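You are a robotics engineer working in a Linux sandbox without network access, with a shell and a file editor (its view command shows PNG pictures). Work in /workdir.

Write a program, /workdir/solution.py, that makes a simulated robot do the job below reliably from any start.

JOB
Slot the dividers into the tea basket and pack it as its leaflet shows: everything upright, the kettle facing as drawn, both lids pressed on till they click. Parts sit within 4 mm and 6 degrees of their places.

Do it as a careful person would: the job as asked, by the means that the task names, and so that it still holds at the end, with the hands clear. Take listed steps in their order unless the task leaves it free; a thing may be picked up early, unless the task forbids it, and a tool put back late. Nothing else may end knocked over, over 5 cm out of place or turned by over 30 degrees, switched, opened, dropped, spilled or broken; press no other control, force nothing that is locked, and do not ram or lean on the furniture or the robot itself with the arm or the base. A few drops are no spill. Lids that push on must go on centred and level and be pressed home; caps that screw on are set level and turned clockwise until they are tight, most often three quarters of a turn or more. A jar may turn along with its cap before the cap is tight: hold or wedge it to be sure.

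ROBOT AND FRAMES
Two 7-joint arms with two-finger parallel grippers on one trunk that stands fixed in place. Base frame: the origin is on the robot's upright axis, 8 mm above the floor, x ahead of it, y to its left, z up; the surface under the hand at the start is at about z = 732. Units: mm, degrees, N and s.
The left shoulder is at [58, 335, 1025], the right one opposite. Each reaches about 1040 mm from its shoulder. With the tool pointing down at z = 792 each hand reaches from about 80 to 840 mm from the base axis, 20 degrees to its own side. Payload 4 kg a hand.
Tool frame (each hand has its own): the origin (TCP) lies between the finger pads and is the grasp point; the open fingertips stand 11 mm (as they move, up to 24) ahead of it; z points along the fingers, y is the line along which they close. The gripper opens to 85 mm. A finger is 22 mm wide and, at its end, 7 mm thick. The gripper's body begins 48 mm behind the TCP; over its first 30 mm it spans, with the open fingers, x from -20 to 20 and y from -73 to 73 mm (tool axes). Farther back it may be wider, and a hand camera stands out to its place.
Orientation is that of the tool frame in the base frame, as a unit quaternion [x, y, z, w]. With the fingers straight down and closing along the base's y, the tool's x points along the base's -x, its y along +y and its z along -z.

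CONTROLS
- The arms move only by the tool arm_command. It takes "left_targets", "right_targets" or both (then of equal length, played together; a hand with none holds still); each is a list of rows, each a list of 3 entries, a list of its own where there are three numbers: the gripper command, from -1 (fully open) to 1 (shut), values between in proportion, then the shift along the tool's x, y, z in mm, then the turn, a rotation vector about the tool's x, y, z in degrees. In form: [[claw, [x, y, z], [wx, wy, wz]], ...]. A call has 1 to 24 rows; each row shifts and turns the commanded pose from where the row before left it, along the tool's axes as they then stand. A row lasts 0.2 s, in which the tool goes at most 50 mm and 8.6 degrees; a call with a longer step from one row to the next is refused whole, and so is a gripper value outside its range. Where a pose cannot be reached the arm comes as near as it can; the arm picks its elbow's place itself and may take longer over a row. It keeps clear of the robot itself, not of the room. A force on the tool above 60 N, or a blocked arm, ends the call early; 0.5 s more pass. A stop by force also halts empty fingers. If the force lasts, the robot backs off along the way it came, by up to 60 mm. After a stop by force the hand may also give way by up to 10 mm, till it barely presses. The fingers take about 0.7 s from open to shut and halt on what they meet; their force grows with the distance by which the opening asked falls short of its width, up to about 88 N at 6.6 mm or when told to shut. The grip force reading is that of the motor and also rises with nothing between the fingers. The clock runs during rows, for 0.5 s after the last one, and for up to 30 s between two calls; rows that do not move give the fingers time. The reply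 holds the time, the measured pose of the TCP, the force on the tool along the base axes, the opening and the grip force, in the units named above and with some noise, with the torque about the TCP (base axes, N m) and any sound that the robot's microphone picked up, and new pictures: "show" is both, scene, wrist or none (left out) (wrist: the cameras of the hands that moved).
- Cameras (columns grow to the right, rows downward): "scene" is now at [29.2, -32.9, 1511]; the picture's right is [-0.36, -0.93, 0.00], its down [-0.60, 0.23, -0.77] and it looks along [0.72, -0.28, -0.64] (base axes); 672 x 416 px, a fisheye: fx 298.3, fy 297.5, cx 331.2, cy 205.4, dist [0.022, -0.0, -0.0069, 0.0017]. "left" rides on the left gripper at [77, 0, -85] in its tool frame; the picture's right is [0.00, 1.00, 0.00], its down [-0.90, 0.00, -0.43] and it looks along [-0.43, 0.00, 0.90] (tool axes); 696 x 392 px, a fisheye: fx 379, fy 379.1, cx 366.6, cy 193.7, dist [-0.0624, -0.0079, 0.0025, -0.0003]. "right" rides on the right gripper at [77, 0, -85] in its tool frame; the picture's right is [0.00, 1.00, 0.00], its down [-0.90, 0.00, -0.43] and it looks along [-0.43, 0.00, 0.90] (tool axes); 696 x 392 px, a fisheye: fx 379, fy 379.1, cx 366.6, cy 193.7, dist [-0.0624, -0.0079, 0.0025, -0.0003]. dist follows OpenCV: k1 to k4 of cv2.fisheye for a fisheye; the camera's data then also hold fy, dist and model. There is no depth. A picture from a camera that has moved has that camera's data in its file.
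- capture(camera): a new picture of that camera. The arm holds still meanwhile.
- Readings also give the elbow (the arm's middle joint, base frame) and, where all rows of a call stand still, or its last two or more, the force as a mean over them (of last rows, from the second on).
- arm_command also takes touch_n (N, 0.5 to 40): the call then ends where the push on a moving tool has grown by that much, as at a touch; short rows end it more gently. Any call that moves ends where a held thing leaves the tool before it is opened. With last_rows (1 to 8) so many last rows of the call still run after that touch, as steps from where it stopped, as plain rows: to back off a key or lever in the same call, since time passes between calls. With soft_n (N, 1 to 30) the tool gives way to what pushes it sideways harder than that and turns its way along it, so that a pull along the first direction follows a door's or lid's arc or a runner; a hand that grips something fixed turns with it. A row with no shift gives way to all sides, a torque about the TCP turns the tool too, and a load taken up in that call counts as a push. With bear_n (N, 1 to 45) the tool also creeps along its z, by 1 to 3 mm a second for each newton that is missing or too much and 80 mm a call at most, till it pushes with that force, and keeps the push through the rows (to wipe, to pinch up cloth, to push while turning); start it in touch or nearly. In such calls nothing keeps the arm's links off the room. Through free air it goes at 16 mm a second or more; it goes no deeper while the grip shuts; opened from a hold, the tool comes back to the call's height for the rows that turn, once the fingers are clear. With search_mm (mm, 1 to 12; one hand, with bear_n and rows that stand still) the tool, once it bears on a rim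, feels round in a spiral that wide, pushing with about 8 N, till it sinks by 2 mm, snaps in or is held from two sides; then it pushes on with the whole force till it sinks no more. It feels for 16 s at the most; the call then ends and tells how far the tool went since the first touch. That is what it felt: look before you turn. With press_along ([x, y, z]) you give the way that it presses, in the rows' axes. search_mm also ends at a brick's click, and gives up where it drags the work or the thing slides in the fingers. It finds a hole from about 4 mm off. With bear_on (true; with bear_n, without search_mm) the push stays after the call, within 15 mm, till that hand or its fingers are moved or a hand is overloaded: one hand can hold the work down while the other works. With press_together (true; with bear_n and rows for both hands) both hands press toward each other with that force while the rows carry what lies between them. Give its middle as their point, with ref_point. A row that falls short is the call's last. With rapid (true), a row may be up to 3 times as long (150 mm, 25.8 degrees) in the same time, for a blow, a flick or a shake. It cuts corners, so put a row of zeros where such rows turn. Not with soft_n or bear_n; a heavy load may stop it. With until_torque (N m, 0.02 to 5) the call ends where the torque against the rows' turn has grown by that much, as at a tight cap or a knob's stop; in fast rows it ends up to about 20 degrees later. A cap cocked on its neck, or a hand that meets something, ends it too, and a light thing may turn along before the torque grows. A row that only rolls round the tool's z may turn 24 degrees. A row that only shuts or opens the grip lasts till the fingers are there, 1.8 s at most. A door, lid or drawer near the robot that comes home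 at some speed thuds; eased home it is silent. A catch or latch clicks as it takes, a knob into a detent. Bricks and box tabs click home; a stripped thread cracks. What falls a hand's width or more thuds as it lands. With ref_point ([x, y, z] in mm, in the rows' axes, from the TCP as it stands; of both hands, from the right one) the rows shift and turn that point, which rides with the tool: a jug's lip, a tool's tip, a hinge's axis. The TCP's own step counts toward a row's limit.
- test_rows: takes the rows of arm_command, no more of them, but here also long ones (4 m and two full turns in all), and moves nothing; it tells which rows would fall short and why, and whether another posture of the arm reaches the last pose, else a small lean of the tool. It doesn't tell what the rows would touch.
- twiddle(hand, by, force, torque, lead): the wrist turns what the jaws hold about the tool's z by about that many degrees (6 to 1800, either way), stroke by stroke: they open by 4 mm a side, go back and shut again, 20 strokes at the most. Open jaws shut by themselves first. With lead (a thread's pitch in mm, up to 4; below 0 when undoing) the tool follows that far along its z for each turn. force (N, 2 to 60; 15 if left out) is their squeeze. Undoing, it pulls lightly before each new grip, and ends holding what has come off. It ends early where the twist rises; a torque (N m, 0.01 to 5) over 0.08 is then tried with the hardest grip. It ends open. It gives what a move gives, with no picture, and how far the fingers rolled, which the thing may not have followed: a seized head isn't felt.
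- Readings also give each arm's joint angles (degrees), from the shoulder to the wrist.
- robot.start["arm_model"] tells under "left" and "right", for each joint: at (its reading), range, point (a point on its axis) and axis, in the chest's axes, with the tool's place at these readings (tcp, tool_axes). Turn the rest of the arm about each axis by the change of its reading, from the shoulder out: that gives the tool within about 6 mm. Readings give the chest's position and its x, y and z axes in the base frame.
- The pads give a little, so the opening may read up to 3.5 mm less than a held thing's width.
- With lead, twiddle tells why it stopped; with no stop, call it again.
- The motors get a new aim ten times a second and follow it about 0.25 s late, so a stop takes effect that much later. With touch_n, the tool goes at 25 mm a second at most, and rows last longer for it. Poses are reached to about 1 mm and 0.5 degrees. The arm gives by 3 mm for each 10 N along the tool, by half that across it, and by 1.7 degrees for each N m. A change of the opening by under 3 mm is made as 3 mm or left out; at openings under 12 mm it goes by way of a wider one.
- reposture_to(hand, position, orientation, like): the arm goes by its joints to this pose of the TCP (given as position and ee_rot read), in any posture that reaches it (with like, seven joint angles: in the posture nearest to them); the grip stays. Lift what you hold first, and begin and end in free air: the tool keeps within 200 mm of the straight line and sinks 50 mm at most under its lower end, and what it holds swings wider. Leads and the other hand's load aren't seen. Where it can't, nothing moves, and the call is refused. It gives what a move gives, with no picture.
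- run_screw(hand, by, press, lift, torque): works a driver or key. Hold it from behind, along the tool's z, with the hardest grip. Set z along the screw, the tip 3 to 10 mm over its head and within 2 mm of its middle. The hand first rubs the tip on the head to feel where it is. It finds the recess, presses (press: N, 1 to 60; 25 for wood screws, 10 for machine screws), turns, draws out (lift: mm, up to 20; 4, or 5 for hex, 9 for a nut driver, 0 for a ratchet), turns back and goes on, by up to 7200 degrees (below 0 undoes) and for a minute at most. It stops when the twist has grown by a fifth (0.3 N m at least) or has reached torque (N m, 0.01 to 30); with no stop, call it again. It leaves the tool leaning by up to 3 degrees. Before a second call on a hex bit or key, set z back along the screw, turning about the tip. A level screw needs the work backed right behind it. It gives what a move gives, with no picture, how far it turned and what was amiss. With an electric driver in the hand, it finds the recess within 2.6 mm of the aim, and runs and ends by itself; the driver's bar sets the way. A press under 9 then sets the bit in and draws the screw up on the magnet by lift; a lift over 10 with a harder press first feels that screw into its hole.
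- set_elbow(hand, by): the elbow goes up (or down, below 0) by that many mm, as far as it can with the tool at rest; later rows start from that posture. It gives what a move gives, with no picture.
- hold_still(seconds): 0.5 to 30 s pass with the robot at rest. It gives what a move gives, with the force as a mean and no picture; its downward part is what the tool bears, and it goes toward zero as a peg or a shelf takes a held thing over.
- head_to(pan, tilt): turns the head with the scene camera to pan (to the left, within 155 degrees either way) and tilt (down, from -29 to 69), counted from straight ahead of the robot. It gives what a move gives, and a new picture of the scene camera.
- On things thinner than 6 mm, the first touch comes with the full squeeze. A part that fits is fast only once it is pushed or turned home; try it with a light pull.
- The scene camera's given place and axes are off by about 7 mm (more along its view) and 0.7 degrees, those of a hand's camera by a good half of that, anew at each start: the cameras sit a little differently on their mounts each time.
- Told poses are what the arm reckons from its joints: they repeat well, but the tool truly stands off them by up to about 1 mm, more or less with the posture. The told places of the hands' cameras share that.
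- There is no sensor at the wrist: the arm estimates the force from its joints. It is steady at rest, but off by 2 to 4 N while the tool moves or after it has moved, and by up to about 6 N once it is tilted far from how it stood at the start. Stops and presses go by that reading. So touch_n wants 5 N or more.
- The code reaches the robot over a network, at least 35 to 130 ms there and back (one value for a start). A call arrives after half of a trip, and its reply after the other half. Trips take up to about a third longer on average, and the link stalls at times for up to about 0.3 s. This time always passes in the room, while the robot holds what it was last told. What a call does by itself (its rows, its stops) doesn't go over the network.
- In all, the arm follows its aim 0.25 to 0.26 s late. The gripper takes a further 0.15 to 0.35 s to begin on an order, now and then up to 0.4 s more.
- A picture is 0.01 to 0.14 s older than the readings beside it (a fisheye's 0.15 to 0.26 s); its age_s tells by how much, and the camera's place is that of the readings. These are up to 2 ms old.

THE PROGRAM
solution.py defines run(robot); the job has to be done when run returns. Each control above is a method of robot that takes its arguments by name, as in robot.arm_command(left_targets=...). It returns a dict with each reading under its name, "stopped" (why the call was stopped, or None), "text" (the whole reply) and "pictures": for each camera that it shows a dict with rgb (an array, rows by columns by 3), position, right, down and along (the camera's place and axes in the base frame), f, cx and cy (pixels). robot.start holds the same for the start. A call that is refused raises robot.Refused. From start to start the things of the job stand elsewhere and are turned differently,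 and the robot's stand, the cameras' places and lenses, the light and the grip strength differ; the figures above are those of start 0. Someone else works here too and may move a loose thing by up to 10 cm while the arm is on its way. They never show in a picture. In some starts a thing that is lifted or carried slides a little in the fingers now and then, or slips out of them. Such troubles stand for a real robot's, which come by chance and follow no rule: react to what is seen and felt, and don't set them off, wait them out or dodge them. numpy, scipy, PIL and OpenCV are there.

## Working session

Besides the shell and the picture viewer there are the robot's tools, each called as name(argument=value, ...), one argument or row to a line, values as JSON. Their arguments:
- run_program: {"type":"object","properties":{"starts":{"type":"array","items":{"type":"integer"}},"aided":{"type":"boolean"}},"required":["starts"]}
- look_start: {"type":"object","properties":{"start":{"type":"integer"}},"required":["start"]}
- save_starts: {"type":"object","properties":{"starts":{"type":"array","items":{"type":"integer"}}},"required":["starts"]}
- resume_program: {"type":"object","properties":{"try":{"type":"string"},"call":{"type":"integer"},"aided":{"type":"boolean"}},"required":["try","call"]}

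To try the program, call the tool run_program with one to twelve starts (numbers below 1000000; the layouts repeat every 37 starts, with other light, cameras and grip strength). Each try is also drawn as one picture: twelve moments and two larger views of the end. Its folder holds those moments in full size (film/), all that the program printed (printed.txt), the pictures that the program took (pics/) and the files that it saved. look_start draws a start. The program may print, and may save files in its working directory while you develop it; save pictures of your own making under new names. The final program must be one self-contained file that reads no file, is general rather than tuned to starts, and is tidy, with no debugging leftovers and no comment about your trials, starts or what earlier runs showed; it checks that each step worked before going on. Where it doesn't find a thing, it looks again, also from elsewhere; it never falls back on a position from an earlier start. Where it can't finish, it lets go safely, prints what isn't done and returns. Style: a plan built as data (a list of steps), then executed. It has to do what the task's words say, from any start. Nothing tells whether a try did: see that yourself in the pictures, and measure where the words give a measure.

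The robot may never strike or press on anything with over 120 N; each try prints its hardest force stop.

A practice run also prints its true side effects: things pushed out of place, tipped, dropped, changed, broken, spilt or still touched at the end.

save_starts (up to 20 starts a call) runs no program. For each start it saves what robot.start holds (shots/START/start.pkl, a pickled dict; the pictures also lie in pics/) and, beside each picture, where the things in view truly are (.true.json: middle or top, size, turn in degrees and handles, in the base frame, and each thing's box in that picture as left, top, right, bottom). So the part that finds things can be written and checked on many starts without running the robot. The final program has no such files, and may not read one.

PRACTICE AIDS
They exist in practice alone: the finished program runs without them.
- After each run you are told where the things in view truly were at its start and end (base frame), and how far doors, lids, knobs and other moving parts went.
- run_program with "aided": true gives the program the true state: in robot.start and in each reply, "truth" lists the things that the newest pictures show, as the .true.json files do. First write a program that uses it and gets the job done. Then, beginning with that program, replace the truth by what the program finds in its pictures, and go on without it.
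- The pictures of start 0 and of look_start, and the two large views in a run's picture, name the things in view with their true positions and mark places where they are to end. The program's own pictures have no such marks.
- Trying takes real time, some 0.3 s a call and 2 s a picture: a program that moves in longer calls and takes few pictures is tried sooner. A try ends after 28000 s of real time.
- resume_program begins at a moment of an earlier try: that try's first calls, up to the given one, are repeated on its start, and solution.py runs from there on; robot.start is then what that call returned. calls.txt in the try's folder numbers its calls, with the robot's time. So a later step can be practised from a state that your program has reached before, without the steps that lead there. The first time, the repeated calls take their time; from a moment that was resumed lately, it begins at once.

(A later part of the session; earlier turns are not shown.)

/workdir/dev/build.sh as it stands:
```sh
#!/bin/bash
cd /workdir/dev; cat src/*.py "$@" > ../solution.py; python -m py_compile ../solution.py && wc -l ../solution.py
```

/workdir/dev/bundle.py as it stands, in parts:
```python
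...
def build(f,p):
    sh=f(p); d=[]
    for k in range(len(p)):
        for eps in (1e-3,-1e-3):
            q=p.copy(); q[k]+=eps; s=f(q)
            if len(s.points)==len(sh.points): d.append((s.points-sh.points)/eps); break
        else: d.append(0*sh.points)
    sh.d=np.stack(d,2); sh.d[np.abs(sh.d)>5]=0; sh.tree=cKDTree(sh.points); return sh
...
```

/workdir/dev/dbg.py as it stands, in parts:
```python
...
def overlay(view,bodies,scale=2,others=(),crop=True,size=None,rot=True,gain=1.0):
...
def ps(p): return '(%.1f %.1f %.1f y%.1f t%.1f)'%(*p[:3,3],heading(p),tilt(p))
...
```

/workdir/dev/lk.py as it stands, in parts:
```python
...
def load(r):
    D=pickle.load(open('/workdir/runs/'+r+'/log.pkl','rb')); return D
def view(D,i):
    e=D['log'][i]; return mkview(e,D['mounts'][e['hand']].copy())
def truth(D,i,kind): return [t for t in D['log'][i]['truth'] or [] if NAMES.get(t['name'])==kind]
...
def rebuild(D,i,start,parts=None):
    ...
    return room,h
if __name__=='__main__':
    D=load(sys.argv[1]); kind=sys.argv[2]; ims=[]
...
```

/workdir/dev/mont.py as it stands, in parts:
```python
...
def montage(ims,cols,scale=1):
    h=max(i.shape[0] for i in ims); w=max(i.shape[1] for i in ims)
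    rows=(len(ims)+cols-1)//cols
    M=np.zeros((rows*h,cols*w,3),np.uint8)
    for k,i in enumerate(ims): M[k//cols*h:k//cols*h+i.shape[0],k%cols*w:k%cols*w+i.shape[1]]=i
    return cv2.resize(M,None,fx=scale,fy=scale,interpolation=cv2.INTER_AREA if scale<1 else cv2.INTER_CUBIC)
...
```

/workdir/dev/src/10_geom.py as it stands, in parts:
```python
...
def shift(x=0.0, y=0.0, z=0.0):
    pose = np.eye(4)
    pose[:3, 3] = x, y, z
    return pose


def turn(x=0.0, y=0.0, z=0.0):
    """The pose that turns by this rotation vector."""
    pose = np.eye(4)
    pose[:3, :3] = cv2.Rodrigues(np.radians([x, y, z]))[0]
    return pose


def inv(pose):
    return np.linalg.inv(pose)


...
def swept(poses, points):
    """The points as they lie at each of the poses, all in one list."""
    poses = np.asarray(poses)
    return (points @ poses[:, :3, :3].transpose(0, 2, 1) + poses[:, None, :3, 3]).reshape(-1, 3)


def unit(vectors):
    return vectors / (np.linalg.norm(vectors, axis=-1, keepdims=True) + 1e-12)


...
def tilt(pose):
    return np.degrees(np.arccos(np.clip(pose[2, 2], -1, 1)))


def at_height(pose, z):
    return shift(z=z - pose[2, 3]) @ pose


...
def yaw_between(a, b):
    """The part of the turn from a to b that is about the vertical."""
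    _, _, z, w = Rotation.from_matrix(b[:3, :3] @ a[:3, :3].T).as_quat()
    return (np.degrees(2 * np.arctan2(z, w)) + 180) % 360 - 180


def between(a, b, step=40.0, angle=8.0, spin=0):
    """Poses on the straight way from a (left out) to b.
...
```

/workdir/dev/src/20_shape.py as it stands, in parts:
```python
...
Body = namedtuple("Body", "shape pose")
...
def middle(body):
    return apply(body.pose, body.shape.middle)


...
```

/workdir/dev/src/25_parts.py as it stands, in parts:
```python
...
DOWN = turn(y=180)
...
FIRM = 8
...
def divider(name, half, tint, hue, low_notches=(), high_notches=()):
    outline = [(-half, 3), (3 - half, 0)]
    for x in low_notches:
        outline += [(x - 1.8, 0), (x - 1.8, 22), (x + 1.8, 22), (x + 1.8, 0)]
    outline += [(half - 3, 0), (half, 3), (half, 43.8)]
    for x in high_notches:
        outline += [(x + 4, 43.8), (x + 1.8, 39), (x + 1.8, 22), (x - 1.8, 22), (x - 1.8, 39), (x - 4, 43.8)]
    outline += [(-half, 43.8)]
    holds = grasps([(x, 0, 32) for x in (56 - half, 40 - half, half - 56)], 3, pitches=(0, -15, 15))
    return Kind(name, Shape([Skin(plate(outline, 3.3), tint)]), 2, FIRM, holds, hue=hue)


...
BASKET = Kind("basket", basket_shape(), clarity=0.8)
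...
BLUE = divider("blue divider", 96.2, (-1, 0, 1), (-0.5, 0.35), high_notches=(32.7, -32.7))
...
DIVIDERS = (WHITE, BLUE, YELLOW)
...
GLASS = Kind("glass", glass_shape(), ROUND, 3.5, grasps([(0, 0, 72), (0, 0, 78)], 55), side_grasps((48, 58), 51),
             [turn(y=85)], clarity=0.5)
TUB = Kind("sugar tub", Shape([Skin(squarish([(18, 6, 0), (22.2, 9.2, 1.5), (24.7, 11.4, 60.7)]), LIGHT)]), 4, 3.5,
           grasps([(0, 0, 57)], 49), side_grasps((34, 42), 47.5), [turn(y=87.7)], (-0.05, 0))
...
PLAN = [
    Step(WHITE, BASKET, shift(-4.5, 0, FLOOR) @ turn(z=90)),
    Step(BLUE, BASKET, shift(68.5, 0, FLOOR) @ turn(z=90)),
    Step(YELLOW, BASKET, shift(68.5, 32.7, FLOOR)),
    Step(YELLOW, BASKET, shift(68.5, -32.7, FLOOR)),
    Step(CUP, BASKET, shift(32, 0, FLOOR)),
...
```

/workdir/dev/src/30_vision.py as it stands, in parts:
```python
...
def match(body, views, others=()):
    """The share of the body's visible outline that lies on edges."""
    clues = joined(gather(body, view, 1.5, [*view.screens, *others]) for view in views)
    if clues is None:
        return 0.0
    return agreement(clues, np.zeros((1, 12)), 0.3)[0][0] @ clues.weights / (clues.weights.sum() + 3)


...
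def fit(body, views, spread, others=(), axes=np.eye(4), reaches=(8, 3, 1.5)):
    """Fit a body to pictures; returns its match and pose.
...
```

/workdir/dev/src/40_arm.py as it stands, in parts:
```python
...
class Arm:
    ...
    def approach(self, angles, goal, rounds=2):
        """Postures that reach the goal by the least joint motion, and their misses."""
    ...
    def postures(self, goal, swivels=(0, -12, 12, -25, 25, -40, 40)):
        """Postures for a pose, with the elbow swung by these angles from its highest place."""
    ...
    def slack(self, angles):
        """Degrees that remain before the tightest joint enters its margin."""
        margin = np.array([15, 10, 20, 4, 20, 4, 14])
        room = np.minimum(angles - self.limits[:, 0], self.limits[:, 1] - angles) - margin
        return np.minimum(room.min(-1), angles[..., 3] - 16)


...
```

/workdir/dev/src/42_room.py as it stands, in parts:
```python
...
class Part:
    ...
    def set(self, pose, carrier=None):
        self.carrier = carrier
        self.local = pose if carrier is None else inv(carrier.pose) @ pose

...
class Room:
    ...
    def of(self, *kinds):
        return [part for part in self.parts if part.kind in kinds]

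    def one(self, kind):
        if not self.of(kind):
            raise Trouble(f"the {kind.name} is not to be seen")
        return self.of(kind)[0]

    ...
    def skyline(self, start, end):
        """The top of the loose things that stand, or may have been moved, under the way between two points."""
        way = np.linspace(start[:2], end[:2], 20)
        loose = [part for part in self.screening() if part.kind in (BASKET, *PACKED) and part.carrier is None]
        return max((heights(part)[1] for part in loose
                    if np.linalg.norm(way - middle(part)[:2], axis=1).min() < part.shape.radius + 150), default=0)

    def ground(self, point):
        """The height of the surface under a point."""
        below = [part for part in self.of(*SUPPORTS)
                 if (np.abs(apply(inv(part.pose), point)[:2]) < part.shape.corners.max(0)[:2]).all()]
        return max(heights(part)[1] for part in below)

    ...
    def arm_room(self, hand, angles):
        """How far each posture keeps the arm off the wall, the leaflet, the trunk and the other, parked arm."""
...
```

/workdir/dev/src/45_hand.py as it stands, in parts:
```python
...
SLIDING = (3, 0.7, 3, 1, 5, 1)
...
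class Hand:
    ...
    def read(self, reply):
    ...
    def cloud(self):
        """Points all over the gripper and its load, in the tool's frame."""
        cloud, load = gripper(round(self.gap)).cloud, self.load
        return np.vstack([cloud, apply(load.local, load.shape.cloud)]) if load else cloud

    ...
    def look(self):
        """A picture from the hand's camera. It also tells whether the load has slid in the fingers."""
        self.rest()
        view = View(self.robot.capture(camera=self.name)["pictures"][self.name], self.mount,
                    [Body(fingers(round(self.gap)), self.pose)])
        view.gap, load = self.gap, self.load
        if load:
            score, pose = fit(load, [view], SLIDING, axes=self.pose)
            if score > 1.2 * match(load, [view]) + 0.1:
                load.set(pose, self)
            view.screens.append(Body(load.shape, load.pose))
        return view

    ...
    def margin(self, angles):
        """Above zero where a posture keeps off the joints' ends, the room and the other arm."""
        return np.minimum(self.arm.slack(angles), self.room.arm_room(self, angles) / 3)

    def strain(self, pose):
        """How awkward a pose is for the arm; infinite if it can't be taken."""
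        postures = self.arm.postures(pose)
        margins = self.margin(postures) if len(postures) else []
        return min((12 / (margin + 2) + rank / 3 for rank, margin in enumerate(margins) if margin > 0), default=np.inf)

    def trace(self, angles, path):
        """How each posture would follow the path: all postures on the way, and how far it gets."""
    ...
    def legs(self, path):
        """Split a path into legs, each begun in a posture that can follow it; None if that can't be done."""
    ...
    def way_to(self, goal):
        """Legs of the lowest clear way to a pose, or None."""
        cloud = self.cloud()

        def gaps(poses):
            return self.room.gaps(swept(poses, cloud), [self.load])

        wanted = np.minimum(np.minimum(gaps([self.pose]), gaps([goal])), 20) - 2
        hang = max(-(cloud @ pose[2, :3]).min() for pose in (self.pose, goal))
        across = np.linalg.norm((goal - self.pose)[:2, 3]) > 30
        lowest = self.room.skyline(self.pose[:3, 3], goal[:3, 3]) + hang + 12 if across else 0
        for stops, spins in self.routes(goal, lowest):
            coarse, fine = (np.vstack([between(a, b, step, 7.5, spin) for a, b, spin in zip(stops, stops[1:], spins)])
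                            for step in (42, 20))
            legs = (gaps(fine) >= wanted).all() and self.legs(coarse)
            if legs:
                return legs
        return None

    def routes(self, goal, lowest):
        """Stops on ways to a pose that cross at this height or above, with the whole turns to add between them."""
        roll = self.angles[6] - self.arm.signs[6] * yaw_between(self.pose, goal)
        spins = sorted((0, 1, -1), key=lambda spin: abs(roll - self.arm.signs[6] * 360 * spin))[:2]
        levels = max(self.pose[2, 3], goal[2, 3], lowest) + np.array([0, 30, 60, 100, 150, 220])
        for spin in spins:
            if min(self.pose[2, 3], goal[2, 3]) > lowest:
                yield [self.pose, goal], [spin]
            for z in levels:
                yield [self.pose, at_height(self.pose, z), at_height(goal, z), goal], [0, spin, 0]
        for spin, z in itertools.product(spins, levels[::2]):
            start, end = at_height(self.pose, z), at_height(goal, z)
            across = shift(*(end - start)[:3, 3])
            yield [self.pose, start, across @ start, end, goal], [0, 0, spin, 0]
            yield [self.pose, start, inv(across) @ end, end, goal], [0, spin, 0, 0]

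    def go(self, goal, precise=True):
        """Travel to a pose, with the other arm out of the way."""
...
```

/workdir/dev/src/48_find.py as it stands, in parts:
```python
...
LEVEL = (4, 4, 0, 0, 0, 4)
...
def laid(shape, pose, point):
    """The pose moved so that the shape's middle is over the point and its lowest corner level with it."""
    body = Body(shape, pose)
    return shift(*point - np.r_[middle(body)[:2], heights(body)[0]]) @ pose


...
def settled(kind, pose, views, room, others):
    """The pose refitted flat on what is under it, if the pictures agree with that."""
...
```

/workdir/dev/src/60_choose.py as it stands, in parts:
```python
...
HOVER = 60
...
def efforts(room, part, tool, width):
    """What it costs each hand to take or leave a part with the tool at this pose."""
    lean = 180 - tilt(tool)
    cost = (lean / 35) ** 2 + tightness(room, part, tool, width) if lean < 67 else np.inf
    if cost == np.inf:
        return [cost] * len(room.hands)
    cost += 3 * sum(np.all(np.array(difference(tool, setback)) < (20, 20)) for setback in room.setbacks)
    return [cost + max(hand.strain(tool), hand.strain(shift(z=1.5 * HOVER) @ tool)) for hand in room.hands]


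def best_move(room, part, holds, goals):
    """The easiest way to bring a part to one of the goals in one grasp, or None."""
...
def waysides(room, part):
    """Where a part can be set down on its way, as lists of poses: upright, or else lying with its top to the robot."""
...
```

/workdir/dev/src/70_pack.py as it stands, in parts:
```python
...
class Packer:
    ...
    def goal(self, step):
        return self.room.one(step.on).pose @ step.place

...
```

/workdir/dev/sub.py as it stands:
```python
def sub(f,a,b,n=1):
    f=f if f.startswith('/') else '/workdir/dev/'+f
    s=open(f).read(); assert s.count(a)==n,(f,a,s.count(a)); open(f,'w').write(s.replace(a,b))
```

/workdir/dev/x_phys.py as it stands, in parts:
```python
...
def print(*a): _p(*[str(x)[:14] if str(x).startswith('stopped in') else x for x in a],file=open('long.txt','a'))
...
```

```bash
cd /workdir/dev; cat > /tmp/e4.py <<'E'
import sys; sys.path.insert(0,'/workdir/dev')
from sub import sub
f='src/45_hand.py'
s=open('/workdir/dev/'+f).read(); a=s.index('    def routes('); b=s.index('    def go(')
s=s[:a]+'''    def above(self, pose, z):
        """The pose raised to a height, and drawn toward the shoulder as far as the arm's reach demands."""
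        inward = unit((self.arm.shoulder - pose[:3, 3])[:2])
        choices = [shift(*inward * distance) @ at_height(pose, z) for distance in range(0, 200, 40)]
        return next((choice for choice in choices if self.strain(choice) < 3), choices[0])

    def routes(self, goal, lowest):
        """Stops on ways to a pose, with the whole turns to add between them.

        The simple and low ones come first, but those that cross below the height lowest come last.
        """
        roll = self.angles[6] - self.arm.signs[6] * yaw_between(self.pose, goal)
        spins = sorted((0, 1, -1), key=lambda spin: abs(roll - self.arm.signs[6] * 360 * spin))[:2]
        low, high = sorted((self.pose[2, 3], goal[2, 3]))
        levels = [*max(high, lowest) + np.array([0, 15, 40, 80, 130, 200]), *np.arange(high, lowest, 25)[::-1]]
        crossings = [(self.above(self.pose, z), self.above(goal, z)) for z in levels]
        for spin in spins:
            if low > lowest:
                yield [self.pose, goal], [spin]
            for start, end in crossings:
                yield [self.pose, start, end, goal], [0, spin, 0]
        for spin, (start, end) in itertools.product(spins, crossings[::2]):
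            across = shift(*(end - start)[:3, 3])
            yield [self.pose, start, across @ start, end, goal], [0, 0, spin, 0]
            yield [self.pose, start, inv(across) @ end, end, goal], [0, spin, 0, 0]

'''+s[b:]
open('/workdir/dev/'+f,'w').write(s)
sub(f,'''        if load:
            score, pose = fit(load, [view], SLIDING, axes=self.pose)
            if score > 1.2 * match(load, [view]) + 0.1:
                load.set(pose, self)
            view.screens''','''        if load and load.kind not in DIVIDERS:
            score, pose = fit(load, [view], SLIDING, axes=self.pose)
            if score > 1.2 * match(load, [view]) + 0.1:
                load.set(pose, self)
        if load:
            view.screens''')
sub(f,'+ hang + 12 if across','+ hang + 20 if across')
sub('src/25_parts.py','2, FIRM, holds, hue=hue)','2, FIRM, holds, hue=hue, hue_from=30, clarity=0.5)')
sub('src/60_choose.py','''hand.strain(shift(z=1.5 * HOVER) @ tool))''','''hand.strain(shift(z=100) @ tool))''')
E
python /tmp/e4.py; python t.py 2>&1 | sed -n 17,22p | cut -c1-200
cat > t.py <<'E'
from lk import *
D=load('016_start5'); V=[view(D,i) for i in (20,21,22)]
room,h=rebuild(D,23,5); g=max(room.of(GLASS),key=lambda p:tilt(p.pose)); print(ps(g.pose),middle(g),truth(D,21,'glass'))
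q=settled(GLASS,g.pose,V,room,[]); c=middle(g); up=g.pose[2,:3]
a=np.degrees(np.arctan2(g.pose[1,2],g.pose[0,2])); flat=laid(g.shape,turn(z=a)@turn(y=85),np.r_[c[:2],room.ground(c)])
s,flat=fit(Body(g.shape,flat),V,LEVEL,[]); print(s,match(g,V),middle(Body(g.shape,flat)))
ims=[]
for v in V:
    v.raw=np.uint8(np.clip((v.raw-np.median(v.raw,(0,1)))*2+110,0,255)); ims.append(overlay(v,[Body(g.shape,flat)],others=v.screens,size=440))
cv2.imwrite('/workdir/v/a.png',montage(ims,3,1))
E
python t.py
```

```text
4 936 [0, 0, 0] [] True
4 961 [0, 0, 0] [] True
4 1001 [0, 0, 0] [] True
4 1051 [0, 0, 0] [] True
4 1121 [0, 0, 0] [] True
4 911 [0, 0, 0] [('kettle', np.float64(1.6), np.float64(18.0))] True
(835.6 -401.8 751.7 y-152.8 t85.0) [ 842.2  -443.16  755.35] [{'name': 'small tea glass', 'centre': [781.0, -193.0, 783.0], 'size': [56.0, 56.0, 84.0], 'yaw': -173.0, 'tilt': 0, 'foot_top_z': [741.0, 825.0]}, {'name': 'small tea glass', 'centre': [843.0, -443.0, 755.0], 'size': [56.0, 56.0, 84.0], 'yaw': 3.0, 'tilt': 85, 'foot_top_z': [712.0, 798.0]}]
0.37601540592201643 0.37565933822926234 [ 842.18 -443.17  755.35]
```

View /workdir/v/a.png

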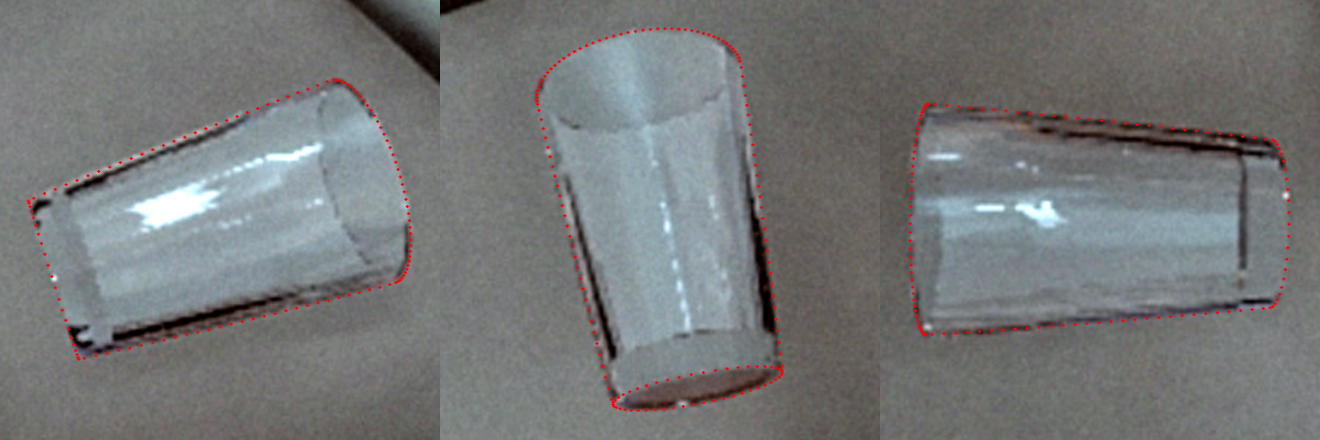

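```bash
cd /workdir/dev; ./build.sh x_run.py
```

```text
1840 ../solution.py
```

run_program(
  starts=[0,2,5,15],
  aided=true,
)

```text
start 0: the program ran to its end; ended at 592 s after 397 calls; force stops 0; side effects: none; picture: runs/017_start0/film.png
truly, at the start (base frame, mm): purple tea basket middle [635.0, -23.0, 770.0], turned -80.0 degrees; short yellow divider middle [525.0, 392.0, 769.0], turned 10.0 degrees; notched blue divider middle [531.0, 359.0, 769.0], turned 10.0 degrees; short yellow divider middle [537.0, 325.0, 769.0], turned 10.0 degrees; plain white divider middle [543.0, 292.0, 769.0], turned 10.0 degrees; small travel kettle middle [615.0, 221.0, 802.0], turned -80.0 degrees; small tea glass middle [746.0, -266.0, 784.0], turned 166.0 degrees; small fluted cup middle [683.0, -523.0, 758.0], turned 6.0 degrees; small tea glass middle [769.0, -349.0, 784.0], turned 100.0 degrees; small fluted cup middle [660.0, -334.0, 775.0], turned -99.0 degrees; square sugar tub middle [532.0, -462.0, 771.0], turned -42.0 degrees; blue tissue pack middle [434.0, -132.0, 777.0], turned -21.0 degrees; black kettle lid middle [413.0, 195.0, 757.0], turned 100.0 degrees; pink tub lid middle [478.0, -321.0, 745.0], turned -162.0 degrees; wooden packing board middle [598.0, -14.0, 736.0], turned -80.0 degrees; divider stand middle [534.0, 342.0, 750.0], turned -80.0 degrees
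truly, at the end (base frame, mm): purple tea basket middle [634.0, -24.0, 770.0], turned -79.0 degrees; short yellow divider middle [679.0, -85.0, 767.0], turned 100.0 degrees; notched blue divider middle [647.0, -91.0, 767.0], turned -169.0 degrees; short yellow divider middle [615.0, -98.0, 767.0], turned 100.0 degrees; plain white divider middle [634.0, -19.0, 767.0], turned 11.0 degrees; small travel kettle middle [615.0, 221.0, 802.0], turned -80.0 degrees; small tea glass middle [746.0, -266.0, 784.0], turned 166.0 degrees; small fluted cup middle [652.0, -126.0, 779.0], turned -124.0 degrees; small tea glass middle [769.0, -349.0, 784.0], turned 100.0 degrees; small fluted cup middle [639.0, -54.0, 779.0], turned -98.0 degrees; square sugar tub middle [564.0, -264.0, 771.0], turned -50.0 degrees; blue tissue pack middle [434.0, -132.0, 777.0], turned -21.0 degrees; black kettle lid middle [413.0, 195.0, 757.0], turned 100.0 degrees; pink tub lid middle [478.0, -321.0, 745.0], turned -162.0 degrees; wooden packing board middle [598.0, -14.0, 736.0], turned -80.0 degrees; divider stand middle [534.0, 342.0, 750.0], turned -80.0 degrees
Stopped: the right hand finds no clear way.
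Not done: sugar tub, pink lid, tissue pack, glass, glass, kettle, kettle lid.
calls 397 t642 c350 the right hand finds no clear way; c354 the right hand finds no clear way; c358 the right hand finds no clear way; c361 the right hand finds no clear way; c364 the right hand finds no clear way; c367 the right hand finds no clear way 10

start 2: the program ran to its end; ended at 700 s after 514 calls; force stops 0; side effects: none; picture: runs/017_start2/film.png
truly, at the start (base frame, mm): purple tea basket middle [510.0, -15.0, 781.0], turned -81.0 degrees; short yellow divider middle [409.0, 402.0, 781.0], turned 9.0 degrees; notched blue divider middle [414.0, 369.0, 781.0], turned 9.0 degrees; short yellow divider middle [419.0, 335.0, 781.0], turned 9.0 degrees; plain white divider middle [424.0, 302.0, 781.0], turned 9.0 degrees; small travel kettle middle [496.0, 229.0, 814.0], turned -81.0 degrees; small tea glass middle [638.0, -215.0, 795.0], turned 90.0 degrees; small fluted cup middle [513.0, -238.0, 786.0], turned 63.0 degrees; small tea glass middle [638.0, -344.0, 795.0], turned 99.0 degrees; small fluted cup middle [557.0, -327.0, 786.0], turned -70.0 degrees; square sugar tub middle [374.0, -286.0, 783.0], turned -111.0 degrees; blue tissue pack middle [303.0, 128.0, 793.0], turned -33.0 degrees; black kettle lid middle [327.0, -22.0, 769.0], turned -66.0 degrees; pink tub lid middle [621.0, -443.0, 755.0], turned 158.0 degrees; wooden packing board middle [473.0, -6.0, 748.0], turned -81.0 degrees; tea basket leaflet middle [807.0, -106.0, 876.0], turned -84.0 degrees
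truly, at the end (base frame, mm): purple tea basket middle [510.0, -14.0, 781.0], turned -81.0 degrees; short yellow divider middle [554.0, -76.0, 779.0], turned -81.0 degrees; notched blue divider middle [521.0, -82.0, 779.0], turned 9.0 degrees; short yellow divider middle [489.0, -87.0, 779.0], turned -80.0 degrees; plain white divider middle [509.0, -9.0, 779.0], turned 9.0 degrees; small travel kettle middle [499.0, 57.0, 818.0], turned -80.0 degrees; small tea glass middle [592.0, -106.0, 799.0], turned 91.0 degrees; small fluted cup middle [528.0, -118.0, 790.0], turned 66.0 degrees; small tea glass middle [582.0, -33.0, 799.0], turned 98.0 degrees; small fluted cup middle [515.0, -46.0, 790.0], turned -70.0 degrees; square sugar tub middle [452.0, -55.0, 787.0], turned -80.0 degrees; blue tissue pack middle [463.0, -128.0, 797.0], turned -81.0 degrees; black kettle lid middle [514.0, 60.0, 886.0], turned -65.0 degrees; pink tub lid middle [452.0, -55.0, 816.0], turned 100.0 degrees; divider stand middle [416.0, 353.0, 762.0], turned -81.0 degrees; chrome thumb nut middle [482.0, 537.0, 752.0], turned 96.0 degrees
The basket is packed.
calls 514 t682 c196 the cup is not where it was 1

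start 5: the program ran to its end; ended at 650 s after 423 calls; force stops 0; side effects: none; picture: runs/017_start5/film.png
truly, at the start (base frame, mm): purple tea basket middle [632.0, 17.0, 769.0], turned -76.0 degrees; short yellow divider middle [495.0, 424.0, 769.0], turned 14.0 degrees; notched blue divider middle [504.0, 391.0, 769.0], turned 14.0 degrees; short yellow divider middle [512.0, 358.0, 769.0], turned 14.0 degrees; plain white divider middle [520.0, 325.0, 769.0], turned 14.0 degrees; small travel kettle middle [597.0, 259.0, 801.0], turned -76.0 degrees; small tea glass middle [781.0, -193.0, 783.0], turned -173.0 degrees; small fluted cup middle [804.0, -278.0, 774.0], turned -81.0 degrees; small tea glass middle [843.0, -443.0, 755.0], turned 3.0 degrees; small fluted cup middle [701.0, -381.0, 774.0], turned -161.0 degrees; square sugar tub middle [448.0, -275.0, 754.0], turned 0.0 degrees; blue tissue pack middle [464.0, 57.0, 781.0], turned -71.0 degrees; black kettle lid middle [382.0, 191.0, 756.0], turned -66.0 degrees; pink tub lid middle [610.0, -379.0, 747.0], turned 42.0 degrees; wooden packing board middle [595.0, 23.0, 736.0], turned -76.0 degrees; divider stand middle [508.0, 374.0, 750.0], turned -76.0 degrees
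truly, at the end (base frame, mm): purple tea basket middle [632.0, 19.0, 769.0], turned -76.0 degrees; short yellow divider middle [681.0, -40.0, 767.0], turned 104.0 degrees; notched blue divider middle [649.0, -47.0, 767.0], turned -166.0 degrees; short yellow divider middle [617.0, -55.0, 767.0], turned 104.0 degrees; plain white divider middle [632.0, 24.0, 767.0], turned 14.0 degrees; small travel kettle middle [597.0, 259.0, 801.0], turned -76.0 degrees; small tea glass middle [781.0, -193.0, 783.0], turned -173.0 degrees; small fluted cup middle [658.0, -82.0, 778.0], turned -6.0 degrees; small tea glass middle [843.0, -443.0, 755.0], turned 3.0 degrees; small fluted cup middle [640.0, -10.0, 778.0], turned -161.0 degrees; square sugar tub middle [448.0, -275.0, 754.0], turned 0.0 degrees; blue tissue pack middle [464.0, 57.0, 781.0], turned -71.0 degrees; black kettle lid middle [382.0, 191.0, 756.0], turned -66.0 degrees; pink tub lid middle [610.0, -379.0, 747.0], turned 42.0 degrees; divider stand middle [508.0, 374.0, 750.0], turned -76.0 degrees; chrome thumb nut middle [552.0, 522.0, 740.0], turned 103.0 degrees
Stopped: the left hand finds no clear way.
Not done: sugar tub, pink lid, tissue pack, glass, glass, kettle, kettle lid.
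calls 423 t662 c272 the left hand finds no clear way; c288 the left hand finds no clear way; c304 the left hand finds no clear way; c320 the left hand finds no clear way; c336 the left hand finds no clear way; c352 the left hand finds no clear way 10

start 15: the program ran to its end; ended at 400 s after 257 calls; force stops 0; side effects: none; picture: runs/017_start15/film.png
truly, at the start (base frame, mm): purple tea basket middle [531.0, -182.0, 781.0], turned -97.0 degrees; short yellow divider middle [547.0, 247.0, 780.0], turned -7.0 degrees; notched blue divider middle [543.0, 213.0, 780.0], turned -7.0 degrees; short yellow divider middle [539.0, 179.0, 780.0], turned -7.0 degrees; plain white divider middle [535.0, 145.0, 780.0], turned -7.0 degrees; small travel kettle middle [584.0, 56.0, 813.0], turned -97.0 degrees; small tea glass middle [561.0, -696.0, 766.0], turned -4.0 degrees; small fluted cup middle [531.0, -426.0, 786.0], turned 154.0 degrees; small tea glass middle [580.0, -518.0, 795.0], turned -104.0 degrees; small fluted cup middle [475.0, -551.0, 786.0], turned -68.0 degrees; square sugar tub middle [344.0, -146.0, 782.0], turned 122.0 degrees; blue tissue pack middle [273.0, -263.0, 756.0], turned -155.0 degrees; black kettle lid middle [384.0, -4.0, 768.0], turned -100.0 degrees; pink tub lid middle [377.0, -532.0, 759.0], turned 16.0 degrees; wooden packing board middle [498.0, -163.0, 747.0], turned -97.0 degrees; divider stand middle [541.0, 196.0, 761.0], turned -97.0 degrees
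truly, at the end (base frame, mm): purple tea basket middle [531.0, -183.0, 781.0], turned -97.0 degrees; short yellow divider middle [547.0, 246.0, 780.0], turned -7.0 degrees; notched blue divider middle [543.0, 212.0, 780.0], turned -7.0 degrees; short yellow divider middle [539.0, 179.0, 780.0], turned -7.0 degrees; plain white divider middle [531.0, -179.0, 778.0], turned 173.0 degrees; small travel kettle middle [584.0, 56.0, 813.0], turned -97.0 degrees; small tea glass middle [561.0, -696.0, 766.0], turned -4.0 degrees; small fluted cup middle [531.0, -426.0, 786.0], turned 154.0 degrees; small tea glass middle [580.0, -518.0, 795.0], turned -104.0 degrees; small fluted cup middle [475.0, -551.0, 786.0], turned -68.0 degrees; square sugar tub middle [344.0, -146.0, 782.0], turned 122.0 degrees; blue tissue pack middle [273.0, -263.0, 756.0], turned -155.0 degrees; black kettle lid middle [384.0, -4.0, 768.0], turned -100.0 degrees; pink tub lid middle [377.0, -532.0, 759.0], turned 16.0 degrees; divider stand middle [541.0, 196.0, 761.0], turned -97.0 degrees; wooden packing board middle [498.0, -163.0, 747.0], turned -97.0 degrees
Stopped: the right hand finds no clear way.
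Not done: white divider, blue divider, yellow divider, yellow divider, cup, cup, sugar tub, pink lid, tissue pack, glass, glass, kettle, kettle lid.
calls 257 t418 c103 the right hand finds no clear way; c119 the right hand finds no clear way; c135 the right hand finds no clear way; c151 the right hand finds no clear way; c169 the right hand finds no clear way; c186 the right hand finds no clear way 10
```

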